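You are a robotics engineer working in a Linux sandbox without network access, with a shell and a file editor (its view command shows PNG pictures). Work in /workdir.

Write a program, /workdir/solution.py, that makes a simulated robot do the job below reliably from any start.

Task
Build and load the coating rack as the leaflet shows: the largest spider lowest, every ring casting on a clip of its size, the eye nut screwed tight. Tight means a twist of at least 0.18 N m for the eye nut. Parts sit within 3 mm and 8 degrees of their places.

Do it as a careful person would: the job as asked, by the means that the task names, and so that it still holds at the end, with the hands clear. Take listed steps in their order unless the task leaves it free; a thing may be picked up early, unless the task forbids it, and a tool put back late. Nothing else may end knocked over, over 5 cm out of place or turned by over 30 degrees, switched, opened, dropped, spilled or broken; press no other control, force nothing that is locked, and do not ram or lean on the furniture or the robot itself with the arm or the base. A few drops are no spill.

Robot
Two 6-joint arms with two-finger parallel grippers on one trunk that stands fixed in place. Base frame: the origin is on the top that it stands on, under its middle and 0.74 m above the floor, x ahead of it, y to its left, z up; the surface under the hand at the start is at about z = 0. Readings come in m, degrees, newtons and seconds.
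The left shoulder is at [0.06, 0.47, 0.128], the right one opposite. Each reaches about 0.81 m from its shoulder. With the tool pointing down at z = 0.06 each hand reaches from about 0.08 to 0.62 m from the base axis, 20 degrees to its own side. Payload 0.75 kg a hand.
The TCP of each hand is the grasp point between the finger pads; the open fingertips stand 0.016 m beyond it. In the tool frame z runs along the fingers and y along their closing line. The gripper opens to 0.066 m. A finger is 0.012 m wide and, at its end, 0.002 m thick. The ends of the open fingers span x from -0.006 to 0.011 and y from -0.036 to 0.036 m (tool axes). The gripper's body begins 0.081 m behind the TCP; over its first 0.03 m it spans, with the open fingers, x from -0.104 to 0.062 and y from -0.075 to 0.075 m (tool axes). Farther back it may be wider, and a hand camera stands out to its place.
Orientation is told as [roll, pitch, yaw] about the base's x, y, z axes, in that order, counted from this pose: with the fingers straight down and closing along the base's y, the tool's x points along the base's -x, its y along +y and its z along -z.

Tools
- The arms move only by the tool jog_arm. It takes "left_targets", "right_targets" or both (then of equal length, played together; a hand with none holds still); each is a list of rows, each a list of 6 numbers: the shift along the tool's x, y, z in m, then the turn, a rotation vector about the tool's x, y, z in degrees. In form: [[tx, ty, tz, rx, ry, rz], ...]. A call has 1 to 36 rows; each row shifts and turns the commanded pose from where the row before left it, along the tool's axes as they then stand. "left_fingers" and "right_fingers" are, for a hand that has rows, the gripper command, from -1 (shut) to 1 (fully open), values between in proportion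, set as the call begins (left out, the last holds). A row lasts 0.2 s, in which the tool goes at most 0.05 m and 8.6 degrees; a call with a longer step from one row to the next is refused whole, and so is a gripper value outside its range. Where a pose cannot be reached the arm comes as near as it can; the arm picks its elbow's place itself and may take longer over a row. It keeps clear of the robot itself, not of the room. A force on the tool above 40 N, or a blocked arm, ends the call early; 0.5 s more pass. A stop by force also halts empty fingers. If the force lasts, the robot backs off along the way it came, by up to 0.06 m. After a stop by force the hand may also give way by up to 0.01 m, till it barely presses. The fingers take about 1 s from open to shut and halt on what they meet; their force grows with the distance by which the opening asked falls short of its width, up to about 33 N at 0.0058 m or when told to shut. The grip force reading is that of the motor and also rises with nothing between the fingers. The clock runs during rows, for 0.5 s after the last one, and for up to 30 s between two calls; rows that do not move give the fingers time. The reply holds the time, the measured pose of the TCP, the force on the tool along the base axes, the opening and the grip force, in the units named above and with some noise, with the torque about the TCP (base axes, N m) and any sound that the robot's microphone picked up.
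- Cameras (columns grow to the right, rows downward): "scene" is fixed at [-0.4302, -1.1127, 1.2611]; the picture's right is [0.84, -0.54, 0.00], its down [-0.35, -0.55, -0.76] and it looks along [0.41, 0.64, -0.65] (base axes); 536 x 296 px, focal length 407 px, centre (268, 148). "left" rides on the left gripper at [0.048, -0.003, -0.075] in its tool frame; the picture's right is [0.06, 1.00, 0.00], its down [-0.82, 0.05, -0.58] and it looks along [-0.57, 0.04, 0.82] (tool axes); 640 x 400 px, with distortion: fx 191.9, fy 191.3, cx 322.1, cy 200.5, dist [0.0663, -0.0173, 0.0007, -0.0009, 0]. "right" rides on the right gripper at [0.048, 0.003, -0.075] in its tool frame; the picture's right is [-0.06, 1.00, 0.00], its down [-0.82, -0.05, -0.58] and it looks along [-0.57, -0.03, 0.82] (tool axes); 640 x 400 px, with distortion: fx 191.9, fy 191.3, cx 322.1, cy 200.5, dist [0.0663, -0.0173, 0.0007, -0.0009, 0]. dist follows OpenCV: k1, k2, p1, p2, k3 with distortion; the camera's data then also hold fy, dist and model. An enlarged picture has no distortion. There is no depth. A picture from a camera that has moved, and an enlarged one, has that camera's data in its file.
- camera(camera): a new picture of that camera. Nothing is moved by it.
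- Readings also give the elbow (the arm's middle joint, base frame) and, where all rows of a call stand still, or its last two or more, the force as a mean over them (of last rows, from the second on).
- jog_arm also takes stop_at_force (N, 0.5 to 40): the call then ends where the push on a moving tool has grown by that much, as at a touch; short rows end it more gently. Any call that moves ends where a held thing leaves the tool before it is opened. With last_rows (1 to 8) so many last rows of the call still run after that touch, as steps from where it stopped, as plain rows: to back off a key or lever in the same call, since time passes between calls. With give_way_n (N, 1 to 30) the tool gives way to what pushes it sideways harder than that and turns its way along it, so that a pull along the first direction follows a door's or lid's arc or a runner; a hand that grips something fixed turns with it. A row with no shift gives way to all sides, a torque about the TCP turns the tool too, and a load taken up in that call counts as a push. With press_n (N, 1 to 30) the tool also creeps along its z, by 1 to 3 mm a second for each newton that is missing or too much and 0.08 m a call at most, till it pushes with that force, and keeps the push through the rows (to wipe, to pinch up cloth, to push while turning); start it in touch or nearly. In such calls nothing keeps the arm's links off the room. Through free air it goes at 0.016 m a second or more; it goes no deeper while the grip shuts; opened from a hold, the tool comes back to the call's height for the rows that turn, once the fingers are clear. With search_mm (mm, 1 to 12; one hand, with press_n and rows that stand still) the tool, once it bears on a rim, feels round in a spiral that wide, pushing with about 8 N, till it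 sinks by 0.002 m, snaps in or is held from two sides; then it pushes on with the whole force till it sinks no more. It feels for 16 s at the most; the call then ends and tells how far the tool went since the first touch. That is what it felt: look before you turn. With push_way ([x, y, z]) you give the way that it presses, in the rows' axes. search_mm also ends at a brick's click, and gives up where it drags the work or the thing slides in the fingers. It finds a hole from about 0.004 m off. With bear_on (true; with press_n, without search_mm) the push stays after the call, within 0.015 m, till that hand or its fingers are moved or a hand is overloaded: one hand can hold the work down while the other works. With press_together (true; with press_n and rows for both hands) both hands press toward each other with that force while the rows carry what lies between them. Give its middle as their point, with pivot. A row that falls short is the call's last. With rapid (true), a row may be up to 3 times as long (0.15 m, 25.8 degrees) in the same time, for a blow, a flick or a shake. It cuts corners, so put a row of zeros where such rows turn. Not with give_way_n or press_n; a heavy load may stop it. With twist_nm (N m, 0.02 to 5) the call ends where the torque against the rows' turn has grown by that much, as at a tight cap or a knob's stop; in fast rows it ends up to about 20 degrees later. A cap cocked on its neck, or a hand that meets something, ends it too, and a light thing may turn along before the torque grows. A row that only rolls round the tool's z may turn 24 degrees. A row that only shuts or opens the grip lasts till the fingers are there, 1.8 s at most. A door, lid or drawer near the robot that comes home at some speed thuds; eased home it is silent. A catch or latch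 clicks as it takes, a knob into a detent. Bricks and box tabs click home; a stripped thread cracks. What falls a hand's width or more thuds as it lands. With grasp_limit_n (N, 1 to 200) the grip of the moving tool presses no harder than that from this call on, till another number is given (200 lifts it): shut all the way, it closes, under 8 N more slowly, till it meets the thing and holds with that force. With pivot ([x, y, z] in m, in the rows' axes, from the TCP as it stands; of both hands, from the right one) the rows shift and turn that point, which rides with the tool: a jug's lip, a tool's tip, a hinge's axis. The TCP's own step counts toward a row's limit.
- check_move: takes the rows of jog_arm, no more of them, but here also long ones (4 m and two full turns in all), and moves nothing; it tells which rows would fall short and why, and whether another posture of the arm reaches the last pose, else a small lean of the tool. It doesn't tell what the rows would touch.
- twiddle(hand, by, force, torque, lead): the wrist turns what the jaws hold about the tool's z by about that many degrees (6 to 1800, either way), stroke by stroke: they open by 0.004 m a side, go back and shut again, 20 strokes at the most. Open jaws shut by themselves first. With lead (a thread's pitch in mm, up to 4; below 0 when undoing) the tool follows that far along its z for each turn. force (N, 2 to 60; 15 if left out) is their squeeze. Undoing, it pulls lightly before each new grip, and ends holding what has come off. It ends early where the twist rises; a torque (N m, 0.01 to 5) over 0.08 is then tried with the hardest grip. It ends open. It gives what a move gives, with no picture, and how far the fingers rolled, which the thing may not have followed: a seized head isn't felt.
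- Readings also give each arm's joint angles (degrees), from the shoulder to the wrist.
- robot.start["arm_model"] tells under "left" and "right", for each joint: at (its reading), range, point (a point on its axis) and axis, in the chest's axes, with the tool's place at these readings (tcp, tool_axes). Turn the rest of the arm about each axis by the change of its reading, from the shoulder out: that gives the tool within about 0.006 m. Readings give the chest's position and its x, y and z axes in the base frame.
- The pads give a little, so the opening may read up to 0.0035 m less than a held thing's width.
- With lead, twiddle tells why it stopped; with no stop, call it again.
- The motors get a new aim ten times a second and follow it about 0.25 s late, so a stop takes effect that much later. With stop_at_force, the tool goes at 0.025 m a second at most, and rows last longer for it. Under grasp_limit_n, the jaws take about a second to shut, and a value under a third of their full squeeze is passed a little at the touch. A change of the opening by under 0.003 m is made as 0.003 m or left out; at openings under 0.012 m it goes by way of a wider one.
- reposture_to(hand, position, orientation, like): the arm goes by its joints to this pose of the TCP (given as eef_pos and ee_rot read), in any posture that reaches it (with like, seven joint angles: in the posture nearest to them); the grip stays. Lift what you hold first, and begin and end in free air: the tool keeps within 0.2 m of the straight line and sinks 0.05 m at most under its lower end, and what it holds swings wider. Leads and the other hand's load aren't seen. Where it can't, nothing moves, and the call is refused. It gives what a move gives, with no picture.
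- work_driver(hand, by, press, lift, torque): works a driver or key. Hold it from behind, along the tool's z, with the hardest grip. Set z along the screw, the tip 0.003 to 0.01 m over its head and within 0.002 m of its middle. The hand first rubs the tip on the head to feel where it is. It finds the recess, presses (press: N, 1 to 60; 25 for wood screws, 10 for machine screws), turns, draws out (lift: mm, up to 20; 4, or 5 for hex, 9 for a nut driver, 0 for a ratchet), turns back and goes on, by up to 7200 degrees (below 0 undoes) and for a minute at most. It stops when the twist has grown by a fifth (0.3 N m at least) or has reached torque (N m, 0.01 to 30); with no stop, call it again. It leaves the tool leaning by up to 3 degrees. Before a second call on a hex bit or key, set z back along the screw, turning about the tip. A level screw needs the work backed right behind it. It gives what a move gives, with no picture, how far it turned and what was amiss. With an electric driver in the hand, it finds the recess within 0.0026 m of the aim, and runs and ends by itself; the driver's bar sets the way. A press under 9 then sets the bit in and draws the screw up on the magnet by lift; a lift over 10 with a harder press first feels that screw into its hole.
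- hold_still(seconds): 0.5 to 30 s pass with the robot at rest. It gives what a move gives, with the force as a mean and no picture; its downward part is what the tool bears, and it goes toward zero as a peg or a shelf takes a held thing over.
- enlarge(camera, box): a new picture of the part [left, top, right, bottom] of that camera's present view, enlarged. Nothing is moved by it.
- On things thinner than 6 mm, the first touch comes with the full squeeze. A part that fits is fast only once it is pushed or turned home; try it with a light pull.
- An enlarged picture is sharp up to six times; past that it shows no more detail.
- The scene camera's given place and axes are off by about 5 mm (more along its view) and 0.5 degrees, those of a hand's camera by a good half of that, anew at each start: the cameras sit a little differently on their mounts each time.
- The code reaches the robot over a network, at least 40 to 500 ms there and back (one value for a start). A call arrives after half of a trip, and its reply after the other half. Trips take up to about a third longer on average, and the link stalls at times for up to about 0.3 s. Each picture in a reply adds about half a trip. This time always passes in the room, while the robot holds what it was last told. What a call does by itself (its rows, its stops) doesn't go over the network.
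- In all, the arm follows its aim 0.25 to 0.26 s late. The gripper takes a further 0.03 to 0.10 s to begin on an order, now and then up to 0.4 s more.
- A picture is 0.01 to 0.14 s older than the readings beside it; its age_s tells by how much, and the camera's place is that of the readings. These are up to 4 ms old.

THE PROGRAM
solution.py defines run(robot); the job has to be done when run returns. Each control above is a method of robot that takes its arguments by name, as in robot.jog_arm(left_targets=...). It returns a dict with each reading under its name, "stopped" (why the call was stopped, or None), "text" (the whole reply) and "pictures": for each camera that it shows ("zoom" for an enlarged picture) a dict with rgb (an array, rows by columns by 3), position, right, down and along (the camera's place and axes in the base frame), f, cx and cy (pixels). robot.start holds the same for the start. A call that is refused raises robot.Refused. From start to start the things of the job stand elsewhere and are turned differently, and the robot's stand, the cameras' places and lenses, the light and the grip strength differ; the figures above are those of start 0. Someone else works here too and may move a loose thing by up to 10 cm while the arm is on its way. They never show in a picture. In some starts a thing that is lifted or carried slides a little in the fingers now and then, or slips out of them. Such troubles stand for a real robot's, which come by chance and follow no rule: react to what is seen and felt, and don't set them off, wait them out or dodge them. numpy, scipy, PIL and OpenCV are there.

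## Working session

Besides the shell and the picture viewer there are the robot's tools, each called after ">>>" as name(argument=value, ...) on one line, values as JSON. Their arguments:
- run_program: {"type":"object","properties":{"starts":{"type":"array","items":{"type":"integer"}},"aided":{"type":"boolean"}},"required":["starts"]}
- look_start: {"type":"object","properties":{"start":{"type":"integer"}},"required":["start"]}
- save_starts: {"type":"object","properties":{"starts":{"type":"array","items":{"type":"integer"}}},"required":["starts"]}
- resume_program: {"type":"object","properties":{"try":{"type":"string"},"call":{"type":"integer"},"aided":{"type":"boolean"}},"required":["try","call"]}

Start 0 reads:
time_s: 0.0
left_eef_pos: [0.3074, 0.3735, 0.3006]
left_ee_rot: [0.2, 0.7, -0.1]
left_wrist_force: [0.5, 0.3, -0.2]
left_torque: [0.0, 0.01, 0.01]
left_gripper_width: 0.066
left_finger_force: 0.1
left_joint angles: [21.3, -15.8, 0.0, 92.7, 0.0, 103.8, 21.2]
left_elbow: [0.0371, 0.4789, 0.4331]
right_eef_pos: [0.3957, -0.4696, 0.2033]
right_ee_rot: [0.1, 0.8, -0.2]
right_wrist_force: [-0.4, 0.9, 0.8]
right_torque: [-0.02, -0.01, 0.01]
right_gripper_width: 0.066
right_finger_force: 0.1
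right_joint angles: [0.0, -3.7, 0.0, 99.1, 0.1, 85.5, 0.1]
right_elbow: [0.1, -0.47, 0.431]
chest position: [-0.0001, 0.0001, 0.1278]
chest axes: [[1.0, 0.0, 0.0], [0.0, 1.0, 0.0], [0.0, 0.0, 1.0]]
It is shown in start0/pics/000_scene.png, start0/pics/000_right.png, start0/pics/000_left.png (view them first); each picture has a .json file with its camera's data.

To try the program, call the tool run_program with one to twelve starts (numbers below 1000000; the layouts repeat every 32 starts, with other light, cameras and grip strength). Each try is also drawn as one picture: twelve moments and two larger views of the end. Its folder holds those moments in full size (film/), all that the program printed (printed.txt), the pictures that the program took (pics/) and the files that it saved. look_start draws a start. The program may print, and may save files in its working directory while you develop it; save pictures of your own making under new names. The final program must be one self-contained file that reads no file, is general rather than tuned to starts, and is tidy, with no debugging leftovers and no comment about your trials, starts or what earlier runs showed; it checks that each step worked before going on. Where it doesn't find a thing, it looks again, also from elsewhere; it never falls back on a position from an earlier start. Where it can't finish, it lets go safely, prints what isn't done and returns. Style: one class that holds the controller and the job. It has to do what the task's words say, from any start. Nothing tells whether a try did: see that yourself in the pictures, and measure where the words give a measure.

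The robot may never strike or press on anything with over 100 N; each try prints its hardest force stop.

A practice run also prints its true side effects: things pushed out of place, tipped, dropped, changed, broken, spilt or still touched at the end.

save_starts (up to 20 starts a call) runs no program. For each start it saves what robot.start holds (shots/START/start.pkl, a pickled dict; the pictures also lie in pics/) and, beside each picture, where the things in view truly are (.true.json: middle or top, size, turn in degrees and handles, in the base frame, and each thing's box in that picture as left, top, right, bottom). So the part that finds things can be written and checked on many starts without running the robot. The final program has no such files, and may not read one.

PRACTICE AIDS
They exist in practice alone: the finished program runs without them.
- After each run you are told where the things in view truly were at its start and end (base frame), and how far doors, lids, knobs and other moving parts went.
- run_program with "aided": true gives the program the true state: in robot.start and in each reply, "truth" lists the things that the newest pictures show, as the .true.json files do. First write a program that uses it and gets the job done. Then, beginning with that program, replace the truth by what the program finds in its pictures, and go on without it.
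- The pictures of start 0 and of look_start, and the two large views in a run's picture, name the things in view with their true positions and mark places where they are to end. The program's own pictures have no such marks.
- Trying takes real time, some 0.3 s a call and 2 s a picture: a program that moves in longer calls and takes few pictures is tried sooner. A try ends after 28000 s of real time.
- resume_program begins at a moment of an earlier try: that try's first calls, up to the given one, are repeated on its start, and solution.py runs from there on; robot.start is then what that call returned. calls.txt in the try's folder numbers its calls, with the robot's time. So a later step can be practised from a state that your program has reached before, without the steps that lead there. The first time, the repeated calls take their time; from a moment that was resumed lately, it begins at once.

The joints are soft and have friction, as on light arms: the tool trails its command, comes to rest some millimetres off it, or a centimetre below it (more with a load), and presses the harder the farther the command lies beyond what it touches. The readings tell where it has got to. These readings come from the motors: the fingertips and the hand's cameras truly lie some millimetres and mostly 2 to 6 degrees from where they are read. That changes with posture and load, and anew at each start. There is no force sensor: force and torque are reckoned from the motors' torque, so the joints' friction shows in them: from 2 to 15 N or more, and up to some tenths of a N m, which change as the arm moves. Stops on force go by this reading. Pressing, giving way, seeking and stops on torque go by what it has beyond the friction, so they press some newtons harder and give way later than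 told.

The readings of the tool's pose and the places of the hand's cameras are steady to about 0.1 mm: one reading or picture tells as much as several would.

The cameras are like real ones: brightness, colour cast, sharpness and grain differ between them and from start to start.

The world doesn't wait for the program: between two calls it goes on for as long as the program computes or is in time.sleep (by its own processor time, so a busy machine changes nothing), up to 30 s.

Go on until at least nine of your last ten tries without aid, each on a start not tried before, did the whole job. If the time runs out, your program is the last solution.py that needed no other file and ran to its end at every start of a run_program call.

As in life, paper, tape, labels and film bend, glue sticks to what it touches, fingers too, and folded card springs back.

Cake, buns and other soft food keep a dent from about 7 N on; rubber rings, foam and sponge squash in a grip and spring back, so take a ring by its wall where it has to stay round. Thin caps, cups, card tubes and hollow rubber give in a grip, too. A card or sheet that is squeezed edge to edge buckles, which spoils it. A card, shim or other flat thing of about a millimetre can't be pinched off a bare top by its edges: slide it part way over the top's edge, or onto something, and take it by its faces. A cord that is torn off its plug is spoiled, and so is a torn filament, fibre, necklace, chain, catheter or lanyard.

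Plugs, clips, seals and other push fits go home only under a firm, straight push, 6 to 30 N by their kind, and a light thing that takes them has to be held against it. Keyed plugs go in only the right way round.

```bash
cd /workdir; ls -laR . | head -50; cat start0/pics/*.json; nproc; python3 -V; pip list 2>/dev/null
```

```text
.:
total 16
drwxr-xr-x  4 agent agent 4096 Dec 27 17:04 .
drwxr-xr-x 22 root  root  4096 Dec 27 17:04 ..
drwxr-xr-x  2 agent agent 4096 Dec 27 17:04 pics
drwxr-xr-x  3 agent agent 4096 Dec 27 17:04 start0

./pics:
total 8
drwxr-xr-x 2 agent agent 4096 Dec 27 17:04 .
drwxr-xr-x 4 agent agent 4096 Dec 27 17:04 ..

./start0:
total 12
drwxr-xr-x 3 agent agent 4096 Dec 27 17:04 .
drwxr-xr-x 4 agent agent 4096 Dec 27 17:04 ..
drwxr-xr-x 2 agent agent 4096 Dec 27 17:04 pics

./start0/pics:
total 956
drwxr-xr-x 2 agent agent   4096 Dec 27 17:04 .
drwxr-xr-x 3 agent agent   4096 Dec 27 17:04 ..
-rw-r--r-- 1 agent agent    276 Jan  1  1970 000_left.json
-rw-r--r-- 1 agent agent 369231 Jan  1  1970 000_left.png
-rw-r--r-- 1 agent agent    277 Jan  1  1970 000_right.json
-rw-r--r-- 1 agent agent 310171 Jan  1  1970 000_right.png
-rw-r--r-- 1 agent agent    196 Jan  1  1970 000_scene.json
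-rw-r--r-- 1 agent agent 271498 Jan  1  1970 000_scene.png
{"position": [0.2608, 0.3696, 0.3771], "right": [-0.0591, 0.9983, 0.0052], "down": [0.8236, 0.0458, 0.5653], "along": [0.5641, 0.0377, -0.8249], "f": 191.9, "cx": 322.1, "cy": 200.5, "fy": 191.3, "dist": [0.0663, -0.0173, 0.0007, -0.0009, 0], "model": "radial", "age_s": 0.02}{"position": [0.3489, -0.4661, 0.2793], "right": [0.0621, 0.9981, 0.0017], "down": [0.8244, -0.0523, 0.5636], "along": [0.5626, -0.0336, -0.826], "f": 191.9, "cx": 322.1, "cy": 200.5, "fy": 191.3, "dist": [0.0663, -0.0173, 0.0007, -0.0009, 0], "model": "radial", "age_s": 0.02}{"position": [-0.4302, -1.1127, 1.2611], "right": [0.8438, -0.5367, 0.0], "down": [-0.3488, -0.5485, -0.76], "along": [0.4078, 0.6412, -0.65], "f": 406.6, "cx": 268.0, "cy": 148.0, "age_s": 0.027}2
Python 3.13.15
```

View /workdir/start0/pics/000_scene.png

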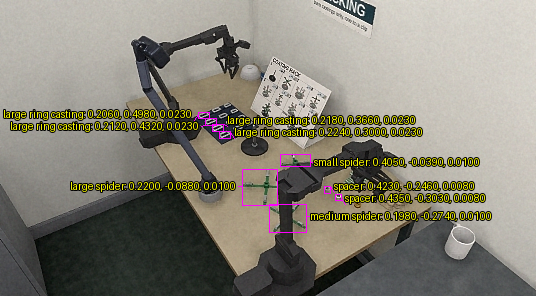

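View /workdir/start0/pics/000_right.png

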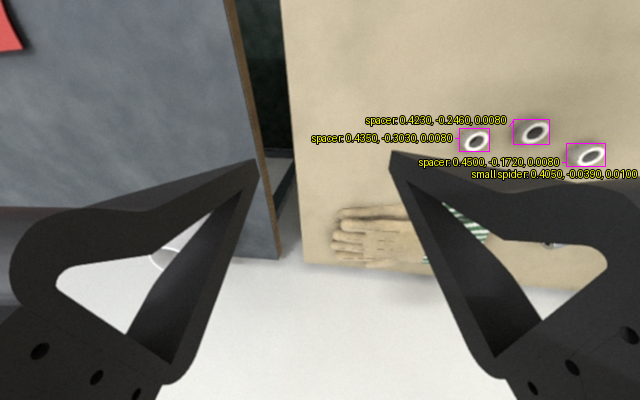

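View /workdir/start0/pics/000_left.png

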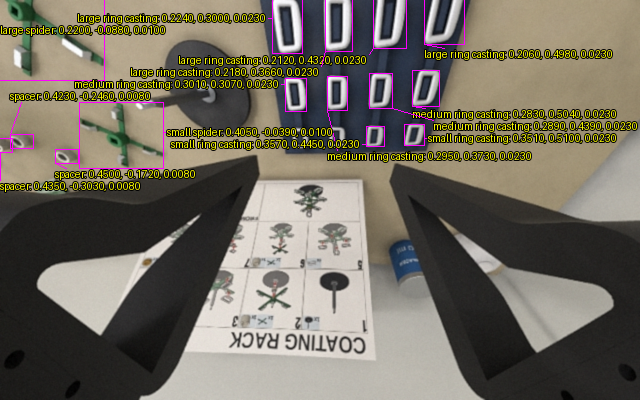

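>>> save_starts(starts=[0,1,2,3,4,5,6,7,8,9,10,11,12,13,14,15])

```text
shots/0: start.pkl, pics/000_scene.true.json, pics/000_right.true.json, pics/000_left.true.json
shots/1: start.pkl, pics/000_scene.true.json, pics/000_right.true.json, pics/000_left.true.json
shots/2: start.pkl, pics/000_scene.true.json, pics/000_right.true.json, pics/000_left.true.json
shots/3: start.pkl, pics/000_scene.true.json, pics/000_right.true.json, pics/000_left.true.json
shots/4: start.pkl, pics/000_scene.true.json, pics/000_right.true.json, pics/000_left.true.json
shots/5: start.pkl, pics/000_scene.true.json, pics/000_right.true.json, pics/000_left.true.json
shots/6: start.pkl, pics/000_scene.true.json, pics/000_right.true.json, pics/000_left.true.json
shots/7: start.pkl, pics/000_scene.true.json, pics/000_right.true.json, pics/000_left.true.json
shots/8: start.pkl, pics/000_scene.true.json, pics/000_right.true.json, pics/000_left.true.json
shots/9: start.pkl, pics/000_scene.true.json, pics/000_right.true.json, pics/000_left.true.json
shots/10: start.pkl, pics/000_scene.true.json, pics/000_right.true.json, pics/000_left.true.json
shots/11: start.pkl, pics/000_scene.true.json, pics/000_right.true.json, pics/000_left.true.json
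shots/12: start.pkl, pics/000_scene.true.json, pics/000_right.true.json, pics/000_left.true.json
shots/13: start.pkl, pics/000_scene.true.json, pics/000_right.true.json, pics/000_left.true.json
shots/14: start.pkl, pics/000_scene.true.json, pics/000_right.true.json, pics/000_left.true.json
shots/15: start.pkl, pics/000_scene.true.json, pics/000_right.true.json, pics/000_left.true.json
```

>>> look_start(start=1)

```text
time_s: 0.0
left_eef_pos: [0.3086, 0.2828, 0.339]
left_ee_rot: [0.6, 0.6, -0.1]
left_wrist_force: [0.6, 0.3, -0.3]
left_torque: [0.0, -0.02, -0.01]
left_gripper_width: 0.0661
left_finger_force: 0.0
left_joint angles: [37.0, -4.9, 0.0, 74.1, -0.1, 111.7, 36.9]
left_elbow: [0.0872, 0.45, 0.4319]
right_eef_pos: [0.3494, -0.0473, 0.2137]
right_ee_rot: [-0.8, 0.6, 0.2]
right_wrist_force: [-0.3, -0.4, -0.6]
right_torque: [0.02, -0.03, -0.02]
right_gripper_width: 0.0661
right_finger_force: 0.1
right_joint angles: [55.6, 36.6, 0.0, 37.9, 0.0, 106.5, 55.3]
right_elbow: [0.188, -0.283, 0.333]
chest position: [0.0, 0.0, 0.128]
chest axes: [[1.0, -0.0002, 0.0], [0.0002, 1.0, 0.0], [0.0, 0.0, 1.0]]
pictures: runs/002_start1/pics/000_scene.png, runs/002_start1/pics/000_right.png, runs/002_start1/pics/000_left.png
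```

```bash
cd /workdir; ls -R shots/0 runs; cat shots/0/pics/000_scene.true.json; echo; cat shots/0/pics/000_left.true.json; echo; cat shots/0/pics/000_right.true.json; python3 -c "
import pickle
d=pickle.load(open('shots/0/start.pkl','rb'))
for k,v in d.items():
    if k!='pictures': print(k, v)
print({k:list(v.keys()) for k,v in d['pictures'].items()})
"; python3 -c "
import numpy, scipy, cv2, PIL; print(numpy.__version__, scipy.__version__, cv2.__version__, PIL.__version__)"; python3 -c "import matplotlib"; python3 -c "import mujoco"; python3 -c "import torch"; python3 -c "import sklearn"; which gcc g++; free -g
```

```text
runs:
002_start1

runs/002_start1:
pics

runs/002_start1/pics:
000_left.json
000_left.png
000_right.json
000_right.png
000_scene.json
000_scene.png

shots/0:
pics
start.pkl

shots/0/pics:
000_left.json
000_left.png
000_left.true.json
000_right.json
000_right.png
000_right.true.json
000_scene.json
000_scene.png
000_scene.true.json
{"time_s": 0.0, "things": [{"name": "spacer", "centre": [0.45, -0.172, 0.008], "size": [0.022, 0.022, 0.016], "yaw": -62.0, "tilt": 0, "foot_top_z": [0.0, 0.016]}, {"name": "large spider", "centre": [0.22, -0.088, 0.01], "size": [0.209, 0.209, 0.02], "yaw": -36.0, "tilt": 0, "foot_top_z": [0.0, 0.02], "box": [242, 169, 277, 205]}, {"name": "large ring casting", "centre": [0.206, 0.498, 0.023], "size": [0.054, 0.035, 0.005], "yaw": 5.0, "tilt": 0, "foot_top_z": [0.02, 0.025], "box": [198, 112, 209, 118]}, {"name": "large ring casting", "centre": [0.212, 0.432, 0.023], "size": [0.054, 0.035, 0.005], "yaw": 5.0, "tilt": 0, "foot_top_z": [0.02, 0.025], "box": [205, 118, 216, 125]}, {"name": "large ring casting", "centre": [0.218, 0.366, 0.023], "size": [0.054, 0.035, 0.005], "yaw": 5.0, "tilt": 0, "foot_top_z": [0.02, 0.025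], "box": [212, 124, 223, 131]}, {"name": "large ring casting", "centre": [0.224, 0.3, 0.023], "size": [0.054, 0.035, 0.005], "yaw": 5.0, "tilt": 0, "foot_top_z": [0.02, 0.025], "box": [219, 131, 230, 138]}, {"name": "spacer", "centre": [0.423, -0.246, 0.008], "size": [0.022, 0.022, 0.016], "yaw": 51.0, "tilt": 0, "foot_top_z": [0.0, 0.016], "box": [324, 186, 330, 193]}, {"name": "medium spider", "centre": [0.198, -0.274, 0.01], "size": [0.174, 0.174, 0.02], "yaw": -69.0, "tilt": 0, "foot_top_z": [0.0, 0.02], "box": [269, 204, 306, 232]}, {"name": "medium ring casting", "centre": [0.283, 0.504, 0.023], "size": [0.045, 0.031, 0.005], "yaw": 5.0, "tilt": 0, "foot_top_z": [0.02, 0.025]}, {"name": "medium ring casting", "centre": [0.289, 0.439, 0.023], "size": [0.045, 0.031, 0.005], "yaw": 5.0, "tilt": 0, "foot_top_z": [0.02, 0.025]}, {"name": "medium ring casting", "centre": [0.295, 0.373, 0.023], "size": [0.045, 0.031, 0.005], "yaw": 5.0, "tilt": 0, "foot_top_z": [0.02, 0.025]}, {"name": "medium ring casting", "centre": [0.301, 0.307, 0.023], "size": [0.045, 0.031, 0.005], "yaw": 5.0, "tilt": 0, "foot_top_z": [0.02, 0.025]}, {"name": "spacer", "centre": [0.435, -0.303, 0.008], "size": [0.022, 0.022, 0.016], "yaw": -62.0, "tilt": 0, "foot_top_z": [0.0, 0.016], "box": [335, 194, 341, 200]}, {"name": "small spider", "centre": [0.405, -0.039, 0.01], "size": [0.14, 0.14, 0.02], "yaw": -24.0, "tilt": 0, "foot_top_z": [0.0, 0.02], "box": [280, 154, 310, 166]}, {"name": "small ring casting", "centre": [0.351, 0.51, 0.023], "size": [0.035, 0.027, 0.005], "yaw": 5.0, "tilt": 0, "foot_top_z": [0.02, 0.025]}, {"name": "small ring casting", "centre": [0.357, 0.445, 0.023], "size": [0.035, 0.027, 0.005], "yaw": 5.0, "tilt": 0, "foot_top_z": [0.02, 0.025]}]}
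{"time_s": 0.0, "things": [{"name": "spacer", "centre": [0.45, -0.172, 0.008], "size": [0.022, 0.022, 0.016], "yaw": -62.0, "tilt": 0, "foot_top_z": [0.0, 0.016], "box": [55, 149, 78, 163]}, {"name": "large spider", "centre": [0.22, -0.088, 0.01], "size": [0.209, 0.209, 0.02], "yaw": -36.0, "tilt": 0, "foot_top_z": [0.0, 0.02], "box": [-17, -20, 104, 80]}, {"name": "large ring casting", "centre": [0.206, 0.498, 0.023], "size": [0.054, 0.035, 0.005], "yaw": 5.0, "tilt": 0, "foot_top_z": [0.02, 0.025], "box": [424, -16, 464, 44]}, {"name": "large ring casting", "centre": [0.212, 0.432, 0.023], "size": [0.054, 0.035, 0.005], "yaw": 5.0, "tilt": 0, "foot_top_z": [0.02, 0.025], "box": [373, -12, 406, 48]}, {"name": "large ring casting", "centre": [0.218, 0.366, 0.023], "size": [0.054, 0.035, 0.005], "yaw": 5.0, "tilt": 0, "foot_top_z": [0.02, 0.025], "box": [325, -6, 352, 51]}, {"name": "large ring casting", "centre": [0.224, 0.3, 0.023], "size": [0.054, 0.035, 0.005], "yaw": 5.0, "tilt": 0, "foot_top_z": [0.02, 0.025], "box": [272, -2, 302, 53]}, {"name": "spacer", "centre": [0.423, -0.246, 0.008], "size": [0.022, 0.022, 0.016], "yaw": 51.0, "tilt": 0, "foot_top_z": [0.0, 0.016], "box": [10, 134, 33, 148]}, {"name": "medium spider", "centre": [0.198, -0.274, 0.01], "size": [0.174, 0.174, 0.02], "yaw": -69.0, "tilt": 0, "foot_top_z": [0.0, 0.02]}, {"name": "medium ring casting", "centre": [0.283, 0.504, 0.023], "size": [0.045, 0.031, 0.005], "yaw": 5.0, "tilt": 0, "foot_top_z": [0.02, 0.025], "box": [412, 70, 439, 106]}, {"name": "medium ring casting", "centre": [0.289, 0.439, 0.023], "size": [0.045, 0.031, 0.005], "yaw": 5.0, "tilt": 0, "foot_top_z": [0.02, 0.025], "box": [369, 73, 392, 108]}, {"name": "medium ring casting", "centre": [0.295, 0.373, 0.023], "size": [0.045, 0.031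, 0.005], "yaw": 5.0, "tilt": 0, "foot_top_z": [0.02, 0.025], "box": [327, 76, 347, 110]}, {"name": "medium ring casting", "centre": [0.301, 0.307, 0.023], "size": [0.045, 0.031, 0.005], "yaw": 5.0, "tilt": 0, "foot_top_z": [0.02, 0.025], "box": [285, 78, 306, 111]}, {"name": "spacer", "centre": [0.435, -0.303, 0.008], "size": [0.022, 0.022, 0.016], "yaw": -62.0, "tilt": 0, "foot_top_z": [0.0, 0.016], "box": [-11, 138, 12, 152]}, {"name": "small spider", "centre": [0.405, -0.039, 0.01], "size": [0.14, 0.14, 0.02], "yaw": -24.0, "tilt": 0, "foot_top_z": [0.0, 0.02], "box": [79, 102, 163, 168]}, {"name": "small ring casting", "centre": [0.351, 0.51, 0.023], "size": [0.035, 0.027, 0.005], "yaw": 5.0, "tilt": 0, "foot_top_z": [0.02, 0.025], "box": [404, 124, 424, 145]}, {"name": "small ring casting", "centre": [0.357, 0.445, 0.023], "size": [0.035, 0.027, 0.005], "yaw": 5.0, "tilt": 0, "foot_top_z": [0.02, 0.025], "box": [366, 126, 384, 146]}]}
{"time_s": 0.0, "things": [{"name": "spacer", "centre": [0.45, -0.172, 0.008], "size": [0.022, 0.022, 0.016], "yaw": -62.0, "tilt": 0, "foot_top_z": [0.0, 0.016], "box": [566, 143, 605, 166]}, {"name": "large spider", "centre": [0.22, -0.088, 0.01], "size": [0.209, 0.209, 0.02], "yaw": -36.0, "tilt": 0, "foot_top_z": [0.0, 0.02]}, {"name": "large ring casting", "centre": [0.206, 0.498, 0.023], "size": [0.054, 0.035, 0.005], "yaw": 5.0, "tilt": 0, "foot_top_z": [0.02, 0.025]}, {"name": "large ring casting", "centre": [0.212, 0.432, 0.023], "size": [0.054, 0.035, 0.005], "yaw": 5.0, "tilt": 0, "foot_top_z": [0.02, 0.025]}, {"name": "large ring casting", "centre": [0.218, 0.366, 0.023], "size": [0.054, 0.035, 0.005], "yaw": 5.0, "tilt": 0, "foot_top_z": [0.02, 0.025]}, {"name": "large ring casting", "centre": [0.224, 0.3, 0.023], "size":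 [0.054, 0.035, 0.005], "yaw": 5.0, "tilt": 0, "foot_top_z": [0.02, 0.025]}, {"name": "spacer", "centre": [0.423, -0.246, 0.008], "size": [0.022, 0.022, 0.016], "yaw": 51.0, "tilt": 0, "foot_top_z": [0.0, 0.016], "box": [513, 119, 549, 144]}, {"name": "medium spider", "centre": [0.198, -0.274, 0.01], "size": [0.174, 0.174, 0.02], "yaw": -69.0, "tilt": 0, "foot_top_z": [0.0, 0.02]}, {"name": "medium ring casting", "centre": [0.283, 0.504, 0.023], "size": [0.045, 0.031, 0.005], "yaw": 5.0, "tilt": 0, "foot_top_z": [0.02, 0.025]}, {"name": "medium ring casting", "centre": [0.289, 0.439, 0.023], "size": [0.045, 0.031, 0.005], "yaw": 5.0, "tilt": 0, "foot_top_z": [0.02, 0.025]}, {"name": "medium ring casting", "centre": [0.295, 0.373, 0.023], "size": [0.045, 0.031, 0.005], "yaw": 5.0, "tilt": 0, "foot_top_z": [0.02, 0.025]}, {"name": "medium ring casting", "centre": [0.301, 0.307, 0.023], "size": [0.045, 0.031, 0.005], "yaw": 5.0, "tilt": 0, "foot_top_z": [0.02, 0.025]}, {"name": "spacer", "centre": [0.435, -0.303, 0.008], "size": [0.022, 0.022, 0.016], "yaw": -62.0, "tilt": 0, "foot_top_z": [0.0, 0.016], "box": [459, 128, 489, 151]}, {"name": "small spider", "centre": [0.405, -0.039, 0.01], "size": [0.14, 0.14, 0.02], "yaw": -24.0, "tilt": 0, "foot_top_z": [0.0, 0.02], "box": [653, 155, 670, 172]}, {"name": "small ring casting", "centre": [0.351, 0.51, 0.023], "size": [0.035, 0.027, 0.005], "yaw": 5.0, "tilt": 0, "foot_top_z": [0.02, 0.025]}, {"name": "small ring casting", "centre": [0.357, 0.445, 0.023], "size": [0.035, 0.027, 0.005], "yaw": 5.0, "tilt": 0, "foot_top_z": [0.02, 0.025]}]}stopped None
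text time_s: 0.0
left_eef_pos: [0.3074, 0.3735, 0.3006]
left_ee_rot: [0.2, 0.7, -0.1]
left_wrist_force: [0.5, 0.3, -0.2]
left_torque: [0.0, 0.01, 0.01]
left_gripper_width: 0.066
left_finger_force: 0.1
left_joint angles: [21.3, -15.8, 0.0, 92.7, 0.0, 103.8, 21.2]
left_elbow: [0.0371, 0.4789, 0.4331]
right_eef_pos: [0.3957, -0.4696, 0.2033]
right_ee_rot: [0.1, 0.8, -0.2]
right_wrist_force: [-0.4, 0.9, 0.8]
right_torque: [-0.02, -0.01, 0.01]
right_gripper_width: 0.066
right_finger_force: 0.1
right_joint angles: [0.0, -3.7, 0.0, 99.1, 0.1, 85.5, 0.1]
right_elbow: [0.1, -0.47, 0.431]
chest position: [-0.0001, 0.0001, 0.1278]
chest axes: [[1.0, 0.0, 0.0], [0.0, 1.0, 0.0], [0.0, 0.0, 1.0]]
time_s 0.0
left_eef_pos [0.3074, 0.3735, 0.3006]
left_ee_rot [0.2, 0.7, -0.1]
left_wrist_force [0.5, 0.3, -0.2]
left_torque [0.0, 0.01, 0.01]
left_gripper_width 0.066
left_finger_force 0.1
left_joint angles [21.3, -15.8, 0.0, 92.7, 0.0, 103.8, 21.2]
left_elbow [0.0371, 0.4789, 0.4331]
right_eef_pos [0.3957, -0.4696, 0.2033]
right_ee_rot [0.1, 0.8, -0.2]
right_wrist_force [-0.4, 0.9, 0.8]
right_torque [-0.02, -0.01, 0.01]
right_gripper_width 0.066
right_finger_force 0.1
right_joint angles [0.0, -3.7, 0.0, 99.1, 0.1, 85.5, 0.1]
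right_elbow [0.1, -0.47, 0.431]
chest position [-0.0001, 0.0001, 0.1278]
chest axes [[1.0, 0.0, 0.0], [0.0, 1.0, 0.0], [0.0, 0.0, 1.0]]
arm_model {'left': {'at': [21.29, -15.77, 0.0, 92.75, 0.04, 103.79, 21.17], 'range': [[-175.0, 175.0], [-104.0, 70.0], [0.0, 0.0], [2.0, 178.0], [-175.0, 175.0], [-105.0, 126.0], [-175.0, 175.0]], 'point': [[0.06, 0.47, -0.048], [0.06, 0.47, 0.0], [0.06, 0.47, 0.0], [0.0374, 0.4788, 0.3049], [0.219, 0.408, 0.35], [0.3098, 0.3727, 0.3725], [0.3084, 0.3731, 0.2678]], 'axis': [[0.0, 0.0, -1.0], [0.3631, 0.9318, 0.0], [0.0, 0.0, 0.0], [0.3631, 0.9318, 0.0], [-0.9078, 0.3538, -0.2253], [0.3632, 0.9317, -0.0007], [0.0128, -0.0042, 0.9999]], 'slides': [False, False, False, False, False, False, False], 'tcp': [0.3073, 0.3735, 0.1728], 'tool_axes': [[-0.9999, 0.0014, 0.012], [0.0015, 1.0, 0.0042], [-0.012, 0.0042, -0.9999]]}, 'right': {'at': [-0.04, -3.75, 0.0, 99.11, 0.14, 85.48, 0.08], 'range': [[-175.0, 175.0], [-104.0, 70.0], [0.0, 0.0], [2.0, 178.0], [-175.0, 175.0], [-105.0, 126.0], [-175.0, 175.0]], 'point': [[0.06, -0.47, -0.048], [0.06, -0.47, 0.0], [0.06, -0.47, 0.0], [0.0998, -0.47, 0.3033], [0.2989, -0.4702, 0.2846], [0.3985, -0.4702, 0.2753], [0.397, -0.47, 0.1705]], 'axis': [[0.0, 0.0, 1.0], [0.0007, 1.0, 0.0], [0.0, 0.0, 0.0], [0.0007, 1.0, 0.0], [0.9956, -0.0007, -0.0934], [0.0009, 1.0, 0.0024], [-0.0146, 0.0024, -0.9999]], 'slides': [False, False, False, False, False, False, False], 'tcp': [0.3957, -0.4697, 0.0755], 'tool_axes': [[-0.9999, 0.0031, 0.0139], [0.0031, 1.0, 0.0024], [-0.0138, 0.0024, -0.9999]]}}
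{'scene': ['position', 'right', 'down', 'along', 'f', 'cx', 'cy', 'age_s', 'rgb'], 'right': ['position', 'right', 'down', 'along', 'f', 'cx', 'cy', 'fy', 'dist', 'model', 'age_s', 'rgb'], 'left': ['position', 'right', 'down', 'along', 'f', 'cx', 'cy', 'fy', 'dist', 'model', 'age_s', 'rgb']}
2.3.5 1.16.1 4.12.0 12.3.0
               total        used        free      shared  buff/cache   available
Mem:               3           0           3           0           0           3
Swap:              0           0           0Traceback (most recent call last):
  File "<string>", line 1, in <module>
    import matplotlib
ModuleNotFoundError: No module named 'matplotlib'
Traceback (most recent call last):
  File "<string>", line 1, in <module>
    import torch
ModuleNotFoundError: No module named 'torch'
Traceback (most recent call last):
  File "<string>", line 1, in <module>
    import sklearn
ModuleNotFoundError: No module named 'sklearn'
which: no gcc in (/usr/local/sbin:/usr/local/bin:/usr/sbin:/usr/bin:/sbin:/bin)
which: no g++ in (/usr/local/sbin:/usr/local/bin:/usr/sbin:/usr/bin:/sbin:/bin)
```

View /workdir/runs/002_start1/pics/000_scene.png

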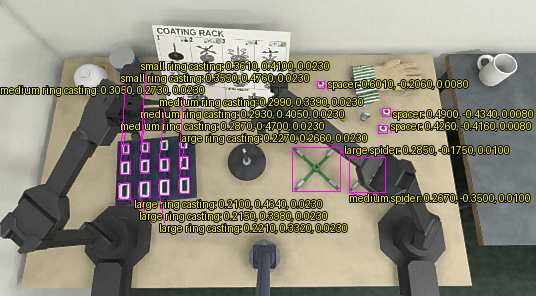

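View /workdir/runs/002_start1/pics/000_right.png

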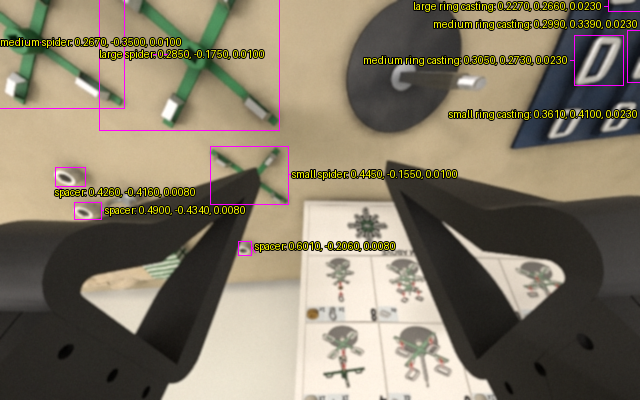

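>>> save_starts(starts=[16,17,18,19,20,21,22,23,24,25,26,27,28,29,30,31])

```text
shots/16: start.pkl, pics/000_scene.true.json, pics/000_right.true.json, pics/000_left.true.json
shots/17: start.pkl, pics/000_scene.true.json, pics/000_right.true.json, pics/000_left.true.json
shots/18: start.pkl, pics/000_scene.true.json, pics/000_right.true.json, pics/000_left.true.json
shots/19: start.pkl, pics/000_scene.true.json, pics/000_right.true.json, pics/000_left.true.json
shots/20: start.pkl, pics/000_scene.true.json, pics/000_right.true.json, pics/000_left.true.json
shots/21: start.pkl, pics/000_scene.true.json, pics/000_right.true.json, pics/000_left.true.json
shots/22: start.pkl, pics/000_scene.true.json, pics/000_right.true.json, pics/000_left.true.json
shots/23: start.pkl, pics/000_scene.true.json, pics/000_right.true.json, pics/000_left.true.json
shots/24: start.pkl, pics/000_scene.true.json, pics/000_right.true.json, pics/000_left.true.json
shots/25: start.pkl, pics/000_scene.true.json, pics/000_right.true.json, pics/000_left.true.json
shots/26: start.pkl, pics/000_scene.true.json, pics/000_right.true.json, pics/000_left.true.json
shots/27: start.pkl, pics/000_scene.true.json, pics/000_right.true.json, pics/000_left.true.json
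shots/28: start.pkl, pics/000_scene.true.json, pics/000_right.true.json, pics/000_left.true.json
shots/29: start.pkl, pics/000_scene.true.json, pics/000_right.true.json, pics/000_left.true.json
shots/30: start.pkl, pics/000_scene.true.json, pics/000_right.true.json, pics/000_left.true.json
shots/31: start.pkl, pics/000_scene.true.json, pics/000_right.true.json, pics/000_left.true.json
```

```bash
cd /workdir; mkdir -p dev view; cat > dev/mont.py <<'E'
import pickle, numpy as np, cv2, sys
for g in range(3):
    ims=[]
    for s in range(g*12,min(32,g*12+12)):
        d=pickle.load(open(f'shots/{s}/start.pkl','rb'))
        im=d['pictures']['scene']['rgb'][:,:,::-1].copy()
        im=cv2.resize(im,(536,296))
        cv2.putText(im,str(s),(5,20),0,0.7,(0,0,255),2)
        ims.append(im)
        p=d['pictures']['scene']
        print(s,p['rgb'].shape,p['position'],p['along'],p['f'],d['left_eef_pos'],d['right_eef_pos'],d['chest position'], d['arm_model']['left']['point'][1], d['pictures']['left']['f'],d['pictures']['left']['rgb'].shape)
    while len(ims)%3: ims.append(ims[0]*0)
    cv2.imwrite(f'view/m{g}.png',np.vstack([np.hstack(ims[i:i+3]) for i in range(0,len(ims),3)]))
E
python3 dev/mont.py
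```

```text
0 (296, 536, 3) [-0.4302 -1.1127  1.2611] [ 0.4078  0.6412 -0.65  ] 406.6 [0.3074, 0.3735, 0.3006] [0.3957, -0.4696, 0.2033] [-0.0001, 0.0001, 0.1278] [0.06, 0.47, 0.0] 191.9 (400, 640, 3)
1 (296, 536, 3) [ 0.0044 -0.0194  1.1333] [ 2.941e-01  6.000e-04 -9.558e-01] 341.9 [0.3086, 0.2828, 0.339] [0.3494, -0.0473, 0.2137] [0.0, 0.0, 0.128] [0.06, 0.47, 0.0] 191.9 (400, 640, 3)
2 (296, 536, 3) [-0.7152 -1.6175  1.5036] [ 0.431   0.6631 -0.6121] 406.6 [0.3358, 0.1053, 0.2144] [0.3536, -0.2212, 0.2155] [0.0001, -0.0001, 0.128] [0.06, 0.47, 0.0] 191.9 (400, 640, 3)
3 (296, 536, 3) [ 0.0322 -0.6352  0.9257] [ 0.2385  0.5152 -0.8232] 303.8 [0.3703, 0.1916, 0.2151] [0.3341, -0.1125, 0.2143] [0.0001, -0.0001, 0.128] [0.06, 0.47, 0.0] 191.9 (400, 640, 3)
4 (296, 536, 3) [-0.1733 -0.625   1.0747] [ 0.4288  0.4205 -0.7996] 374.8 [0.3959, 0.471, 0.2374] [0.3285, -0.3725, 0.2439] [-0.0, -0.0, 0.128] [0.06, 0.47, 0.0] 191.9 (400, 640, 3)
5 (296, 536, 3) [ 0.0389 -0.2678  1.0939] [ 0.2616  0.1603 -0.9518] 352.3 [0.3482, 0.0514, 0.2136] [0.2881, -0.2057, 0.3059] [-0.0002, -0.0, 0.128] [0.06, 0.47, 0.0] 191.9 (400, 640, 3)
6 (296, 536, 3) [ 0.0348 -0.2114  1.1648] [ 0.2594  0.149  -0.9542] 403.9 [0.3305, 0.1212, 0.215] [0.2701, -0.0998, 0.2641] [0.0, 0.0, 0.1279] [0.06, 0.47, 0.0] 191.9 (400, 640, 3)
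7 (296, 536, 3) [-0.2318 -0.6968  0.8708] [ 0.4917  0.4857 -0.7227] 388.9 [0.2887, -0.0041, 0.2164] [0.3151, -0.4455, 0.2858] [-0.0001, -0.0001, 0.128] [0.06, 0.47, 0.0] 191.9 (400, 640, 3)
8 (296, 536, 3) [-0.2103 -1.0021  0.8687] [ 0.3635  0.7452 -0.5591] 406.6 [0.3219, 0.4791, 0.3192] [0.3955, -0.4707, 0.2036] [0.0, -0.0001, 0.128] [0.06, 0.47, 0.0] 191.9 (400, 640, 3)
9 (296, 536, 3) [-0.277  -0.9053  1.04  ] [ 0.4081  0.6049 -0.6838] 406.6 [0.3625, 0.2059, 0.2151] [0.3384, -0.0992, 0.2139] [0.0002, 0.0001, 0.1279] [0.06, 0.47, 0.0] 191.9 (400, 640, 3)
10 (296, 536, 3) [ 0.0019 -0.1052  1.1411] [ 0.2996  0.0742 -0.9512] 405.5 [0.2777, 0.2196, 0.3132] [0.3414, -0.0897, 0.235] [-0.0001, -0.0001, 0.1281] [0.06, 0.47, 0.0] 191.9 (400, 640, 3)
11 (296, 536, 3) [ 0.0387 -0.107   1.1689] [ 0.2672  0.0178 -0.9635] 381.4 [0.323, 0.1406, 0.215] [0.3246, -0.1372, 0.2611] [-0.0001, -0.0, 0.1279] [0.06, 0.47, 0.0] 191.9 (400, 640, 3)
12 (296, 536, 3) [-0.1698 -0.0748  1.3967] [ 0.3625  0.1071 -0.9258] 406.6 [0.3514, 0.4377, 0.3263] [0.2885, 0.0081, 0.2133] [-0.0003, -0.0, 0.1281] [0.06, 0.47, 0.0] 191.9 (400, 640, 3)
13 (296, 536, 3) [ 0.0072 -0.8011  1.0236] [ 0.2575  0.5025 -0.8254] 297.2 [0.3518, 0.0263, 0.2127] [0.2751, -0.2223, 0.322] [-0.0, -0.0, 0.1281] [0.06, 0.47, 0.0] 191.9 (400, 640, 3)
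14 (296, 536, 3) [-0.0565 -0.1569  1.1221] [ 0.3147  0.0526 -0.9477] 406.6 [0.3108, 0.1676, 0.2591] [0.3268, -0.1309, 0.2148] [0.0001, -0.0002, 0.128] [0.06, 0.47, 0.0] 191.9 (400, 640, 3)
15 (296, 536, 3) [-0.1246 -0.0935  1.4342] [ 0.3192  0.0484 -0.9465] 406.6 [0.4578, 0.3836, 0.2155] [0.2868, -0.0333, 0.2373] [0.0001, 0.0001, 0.1281] [0.06, 0.47, 0.0] 191.9 (400, 640, 3)
16 (296, 536, 3) [-0.2081 -0.7962  1.0627] [ 0.3474  0.619  -0.7044] 406.6 [0.3152, 0.3942, 0.3301] [0.2889, 0.0082, 0.2134] [-0.0001, -0.0001, 0.1279] [0.06, 0.47, 0.0] 191.9 (400, 640, 3)
17 (296, 536, 3) [-0.3425 -0.924   0.9252] [ 0.5001  0.6443 -0.5786] 406.6 [0.3592, 0.3738, 0.2694] [0.3957, -0.4694, 0.2036] [0.0, 0.0001, 0.128] [0.06, 0.47, 0.0] 191.9 (400, 640, 3)
18 (296, 536, 3) [-0.2845 -0.6726  1.1974] [ 0.4106  0.461  -0.7867] 406.6 [0.2761, 0.2214, 0.3236] [0.3476, -0.0603, 0.2136] [0.0001, 0.0, 0.1283] [0.06, 0.47, 0.0] 191.9 (400, 640, 3)
19 (296, 536, 3) [-0.3576 -1.2754  1.1065] [ 0.3731  0.7411 -0.5582] 406.6 [0.3017, 0.2901, 0.2772] [0.3957, -0.4693, 0.2037] [0.0, -0.0, 0.1279] [0.06, 0.47, 0.0] 191.9 (400, 640, 3)
20 (296, 536, 3) [-0.2269 -0.7696  1.1224] [ 0.4075  0.5369 -0.7387] 406.6 [0.3501, 0.2281, 0.2523] [0.326, -0.1364, 0.2672] [0.0, 0.0001, 0.1282] [0.06, 0.47, 0.0] 191.9 (400, 640, 3)
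21 (296, 536, 3) [-0.2683 -0.9667  0.8707] [ 0.4322  0.7127 -0.5524] 406.6 [0.3829, 0.4361, 0.2941] [0.3957, -0.4701, 0.2033] [0.0, -0.0001, 0.1282] [0.06, 0.47, 0.0] 191.9 (400, 640, 3)
22 (296, 536, 3) [-0.0971 -0.5754  0.9129] [ 0.3838  0.4569 -0.8024] 370.0 [0.3276, 0.1301, 0.2526] [0.3354, -0.1092, 0.2146] [-0.0001, 0.0002, 0.1278] [0.06, 0.47, 0.0] 191.9 (400, 640, 3)
23 (296, 536, 3) [-0.2039 -0.6023  0.7173] [ 0.5305  0.5435 -0.6505] 338.4 [0.3059, 0.1775, 0.2713] [0.3454, -0.0714, 0.2359] [-0.0, 0.0001, 0.128] [0.06, 0.47, 0.0] 191.9 (400, 640, 3)
24 (296, 536, 3) [-0.3167  0.3507  0.8973] [ 0.5287 -0.3939 -0.7519] 345.2 [0.3384, 0.0989, 0.2145] [0.2967, -0.1921, 0.3081] [0.0, -0.0001, 0.1281] [0.06, 0.47, 0.0] 191.9 (400, 640, 3)
25 (296, 536, 3) [-0.1939 -0.23    1.414 ] [ 0.3509  0.17   -0.9208] 406.6 [0.3092, 0.1704, 0.2493] [0.3388, -0.1005, 0.2144] [-0.0002, 0.0, 0.128] [0.06, 0.47, 0.0] 191.9 (400, 640, 3)
26 (296, 536, 3) [-0.1521  0.2866  1.3896] [ 0.3364 -0.1762 -0.9251] 400.1 [0.3776, 0.1765, 0.2148] [0.2783, -0.0767, 0.2513] [-0.0002, 0.0002, 0.128] [0.06, 0.47, 0.0] 191.9 (400, 640, 3)
27 (296, 536, 3) [-0.3581  0.412   0.7   ] [ 0.6328 -0.5006 -0.5908] 339.0 [0.3446, 0.0746, 0.2143] [0.2919, -0.1988, 0.2988] [-0.0001, 0.0001, 0.1279] [0.06, 0.47, 0.0] 191.9 (400, 640, 3)
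28 (296, 536, 3) [ 0.0449 -0.2227  1.1351] [ 0.2571  0.1174 -0.9592] 398.7 [0.3337, 0.1134, 0.2437] [0.3599, -0.2108, 0.2152] [-0.0001, 0.0001, 0.1277] [0.06, 0.47, 0.0] 191.9 (400, 640, 3)
29 (296, 536, 3) [-0.207  -0.6517  0.6837] [ 0.5431  0.6099 -0.577 ] 368.0 [0.3221, 0.267, 0.2966] [0.346, -0.0683, 0.2138] [-0.0, -0.0, 0.1282] [0.06, 0.47, 0.0] 191.9 (400, 640, 3)
30 (296, 536, 3) [-0.3264 -0.9115  0.9211] [ 0.4957  0.6403 -0.5867] 406.6 [0.2909, 0.3676, 0.2754] [0.3956, -0.4693, 0.2038] [0.0001, 0.0001, 0.128] [0.06, 0.47, 0.0] 191.9 (400, 640, 3)
31 (296, 536, 3) [-0.4415 -1.0619  1.3024] [ 0.4145  0.6054 -0.6795] 406.6 [0.2877, 0.4103, 0.2797] [0.3953, -0.4708, 0.2034] [0.0, 0.0001, 0.128] [0.06, 0.47, 0.0] 191.9 (400, 640, 3)
```

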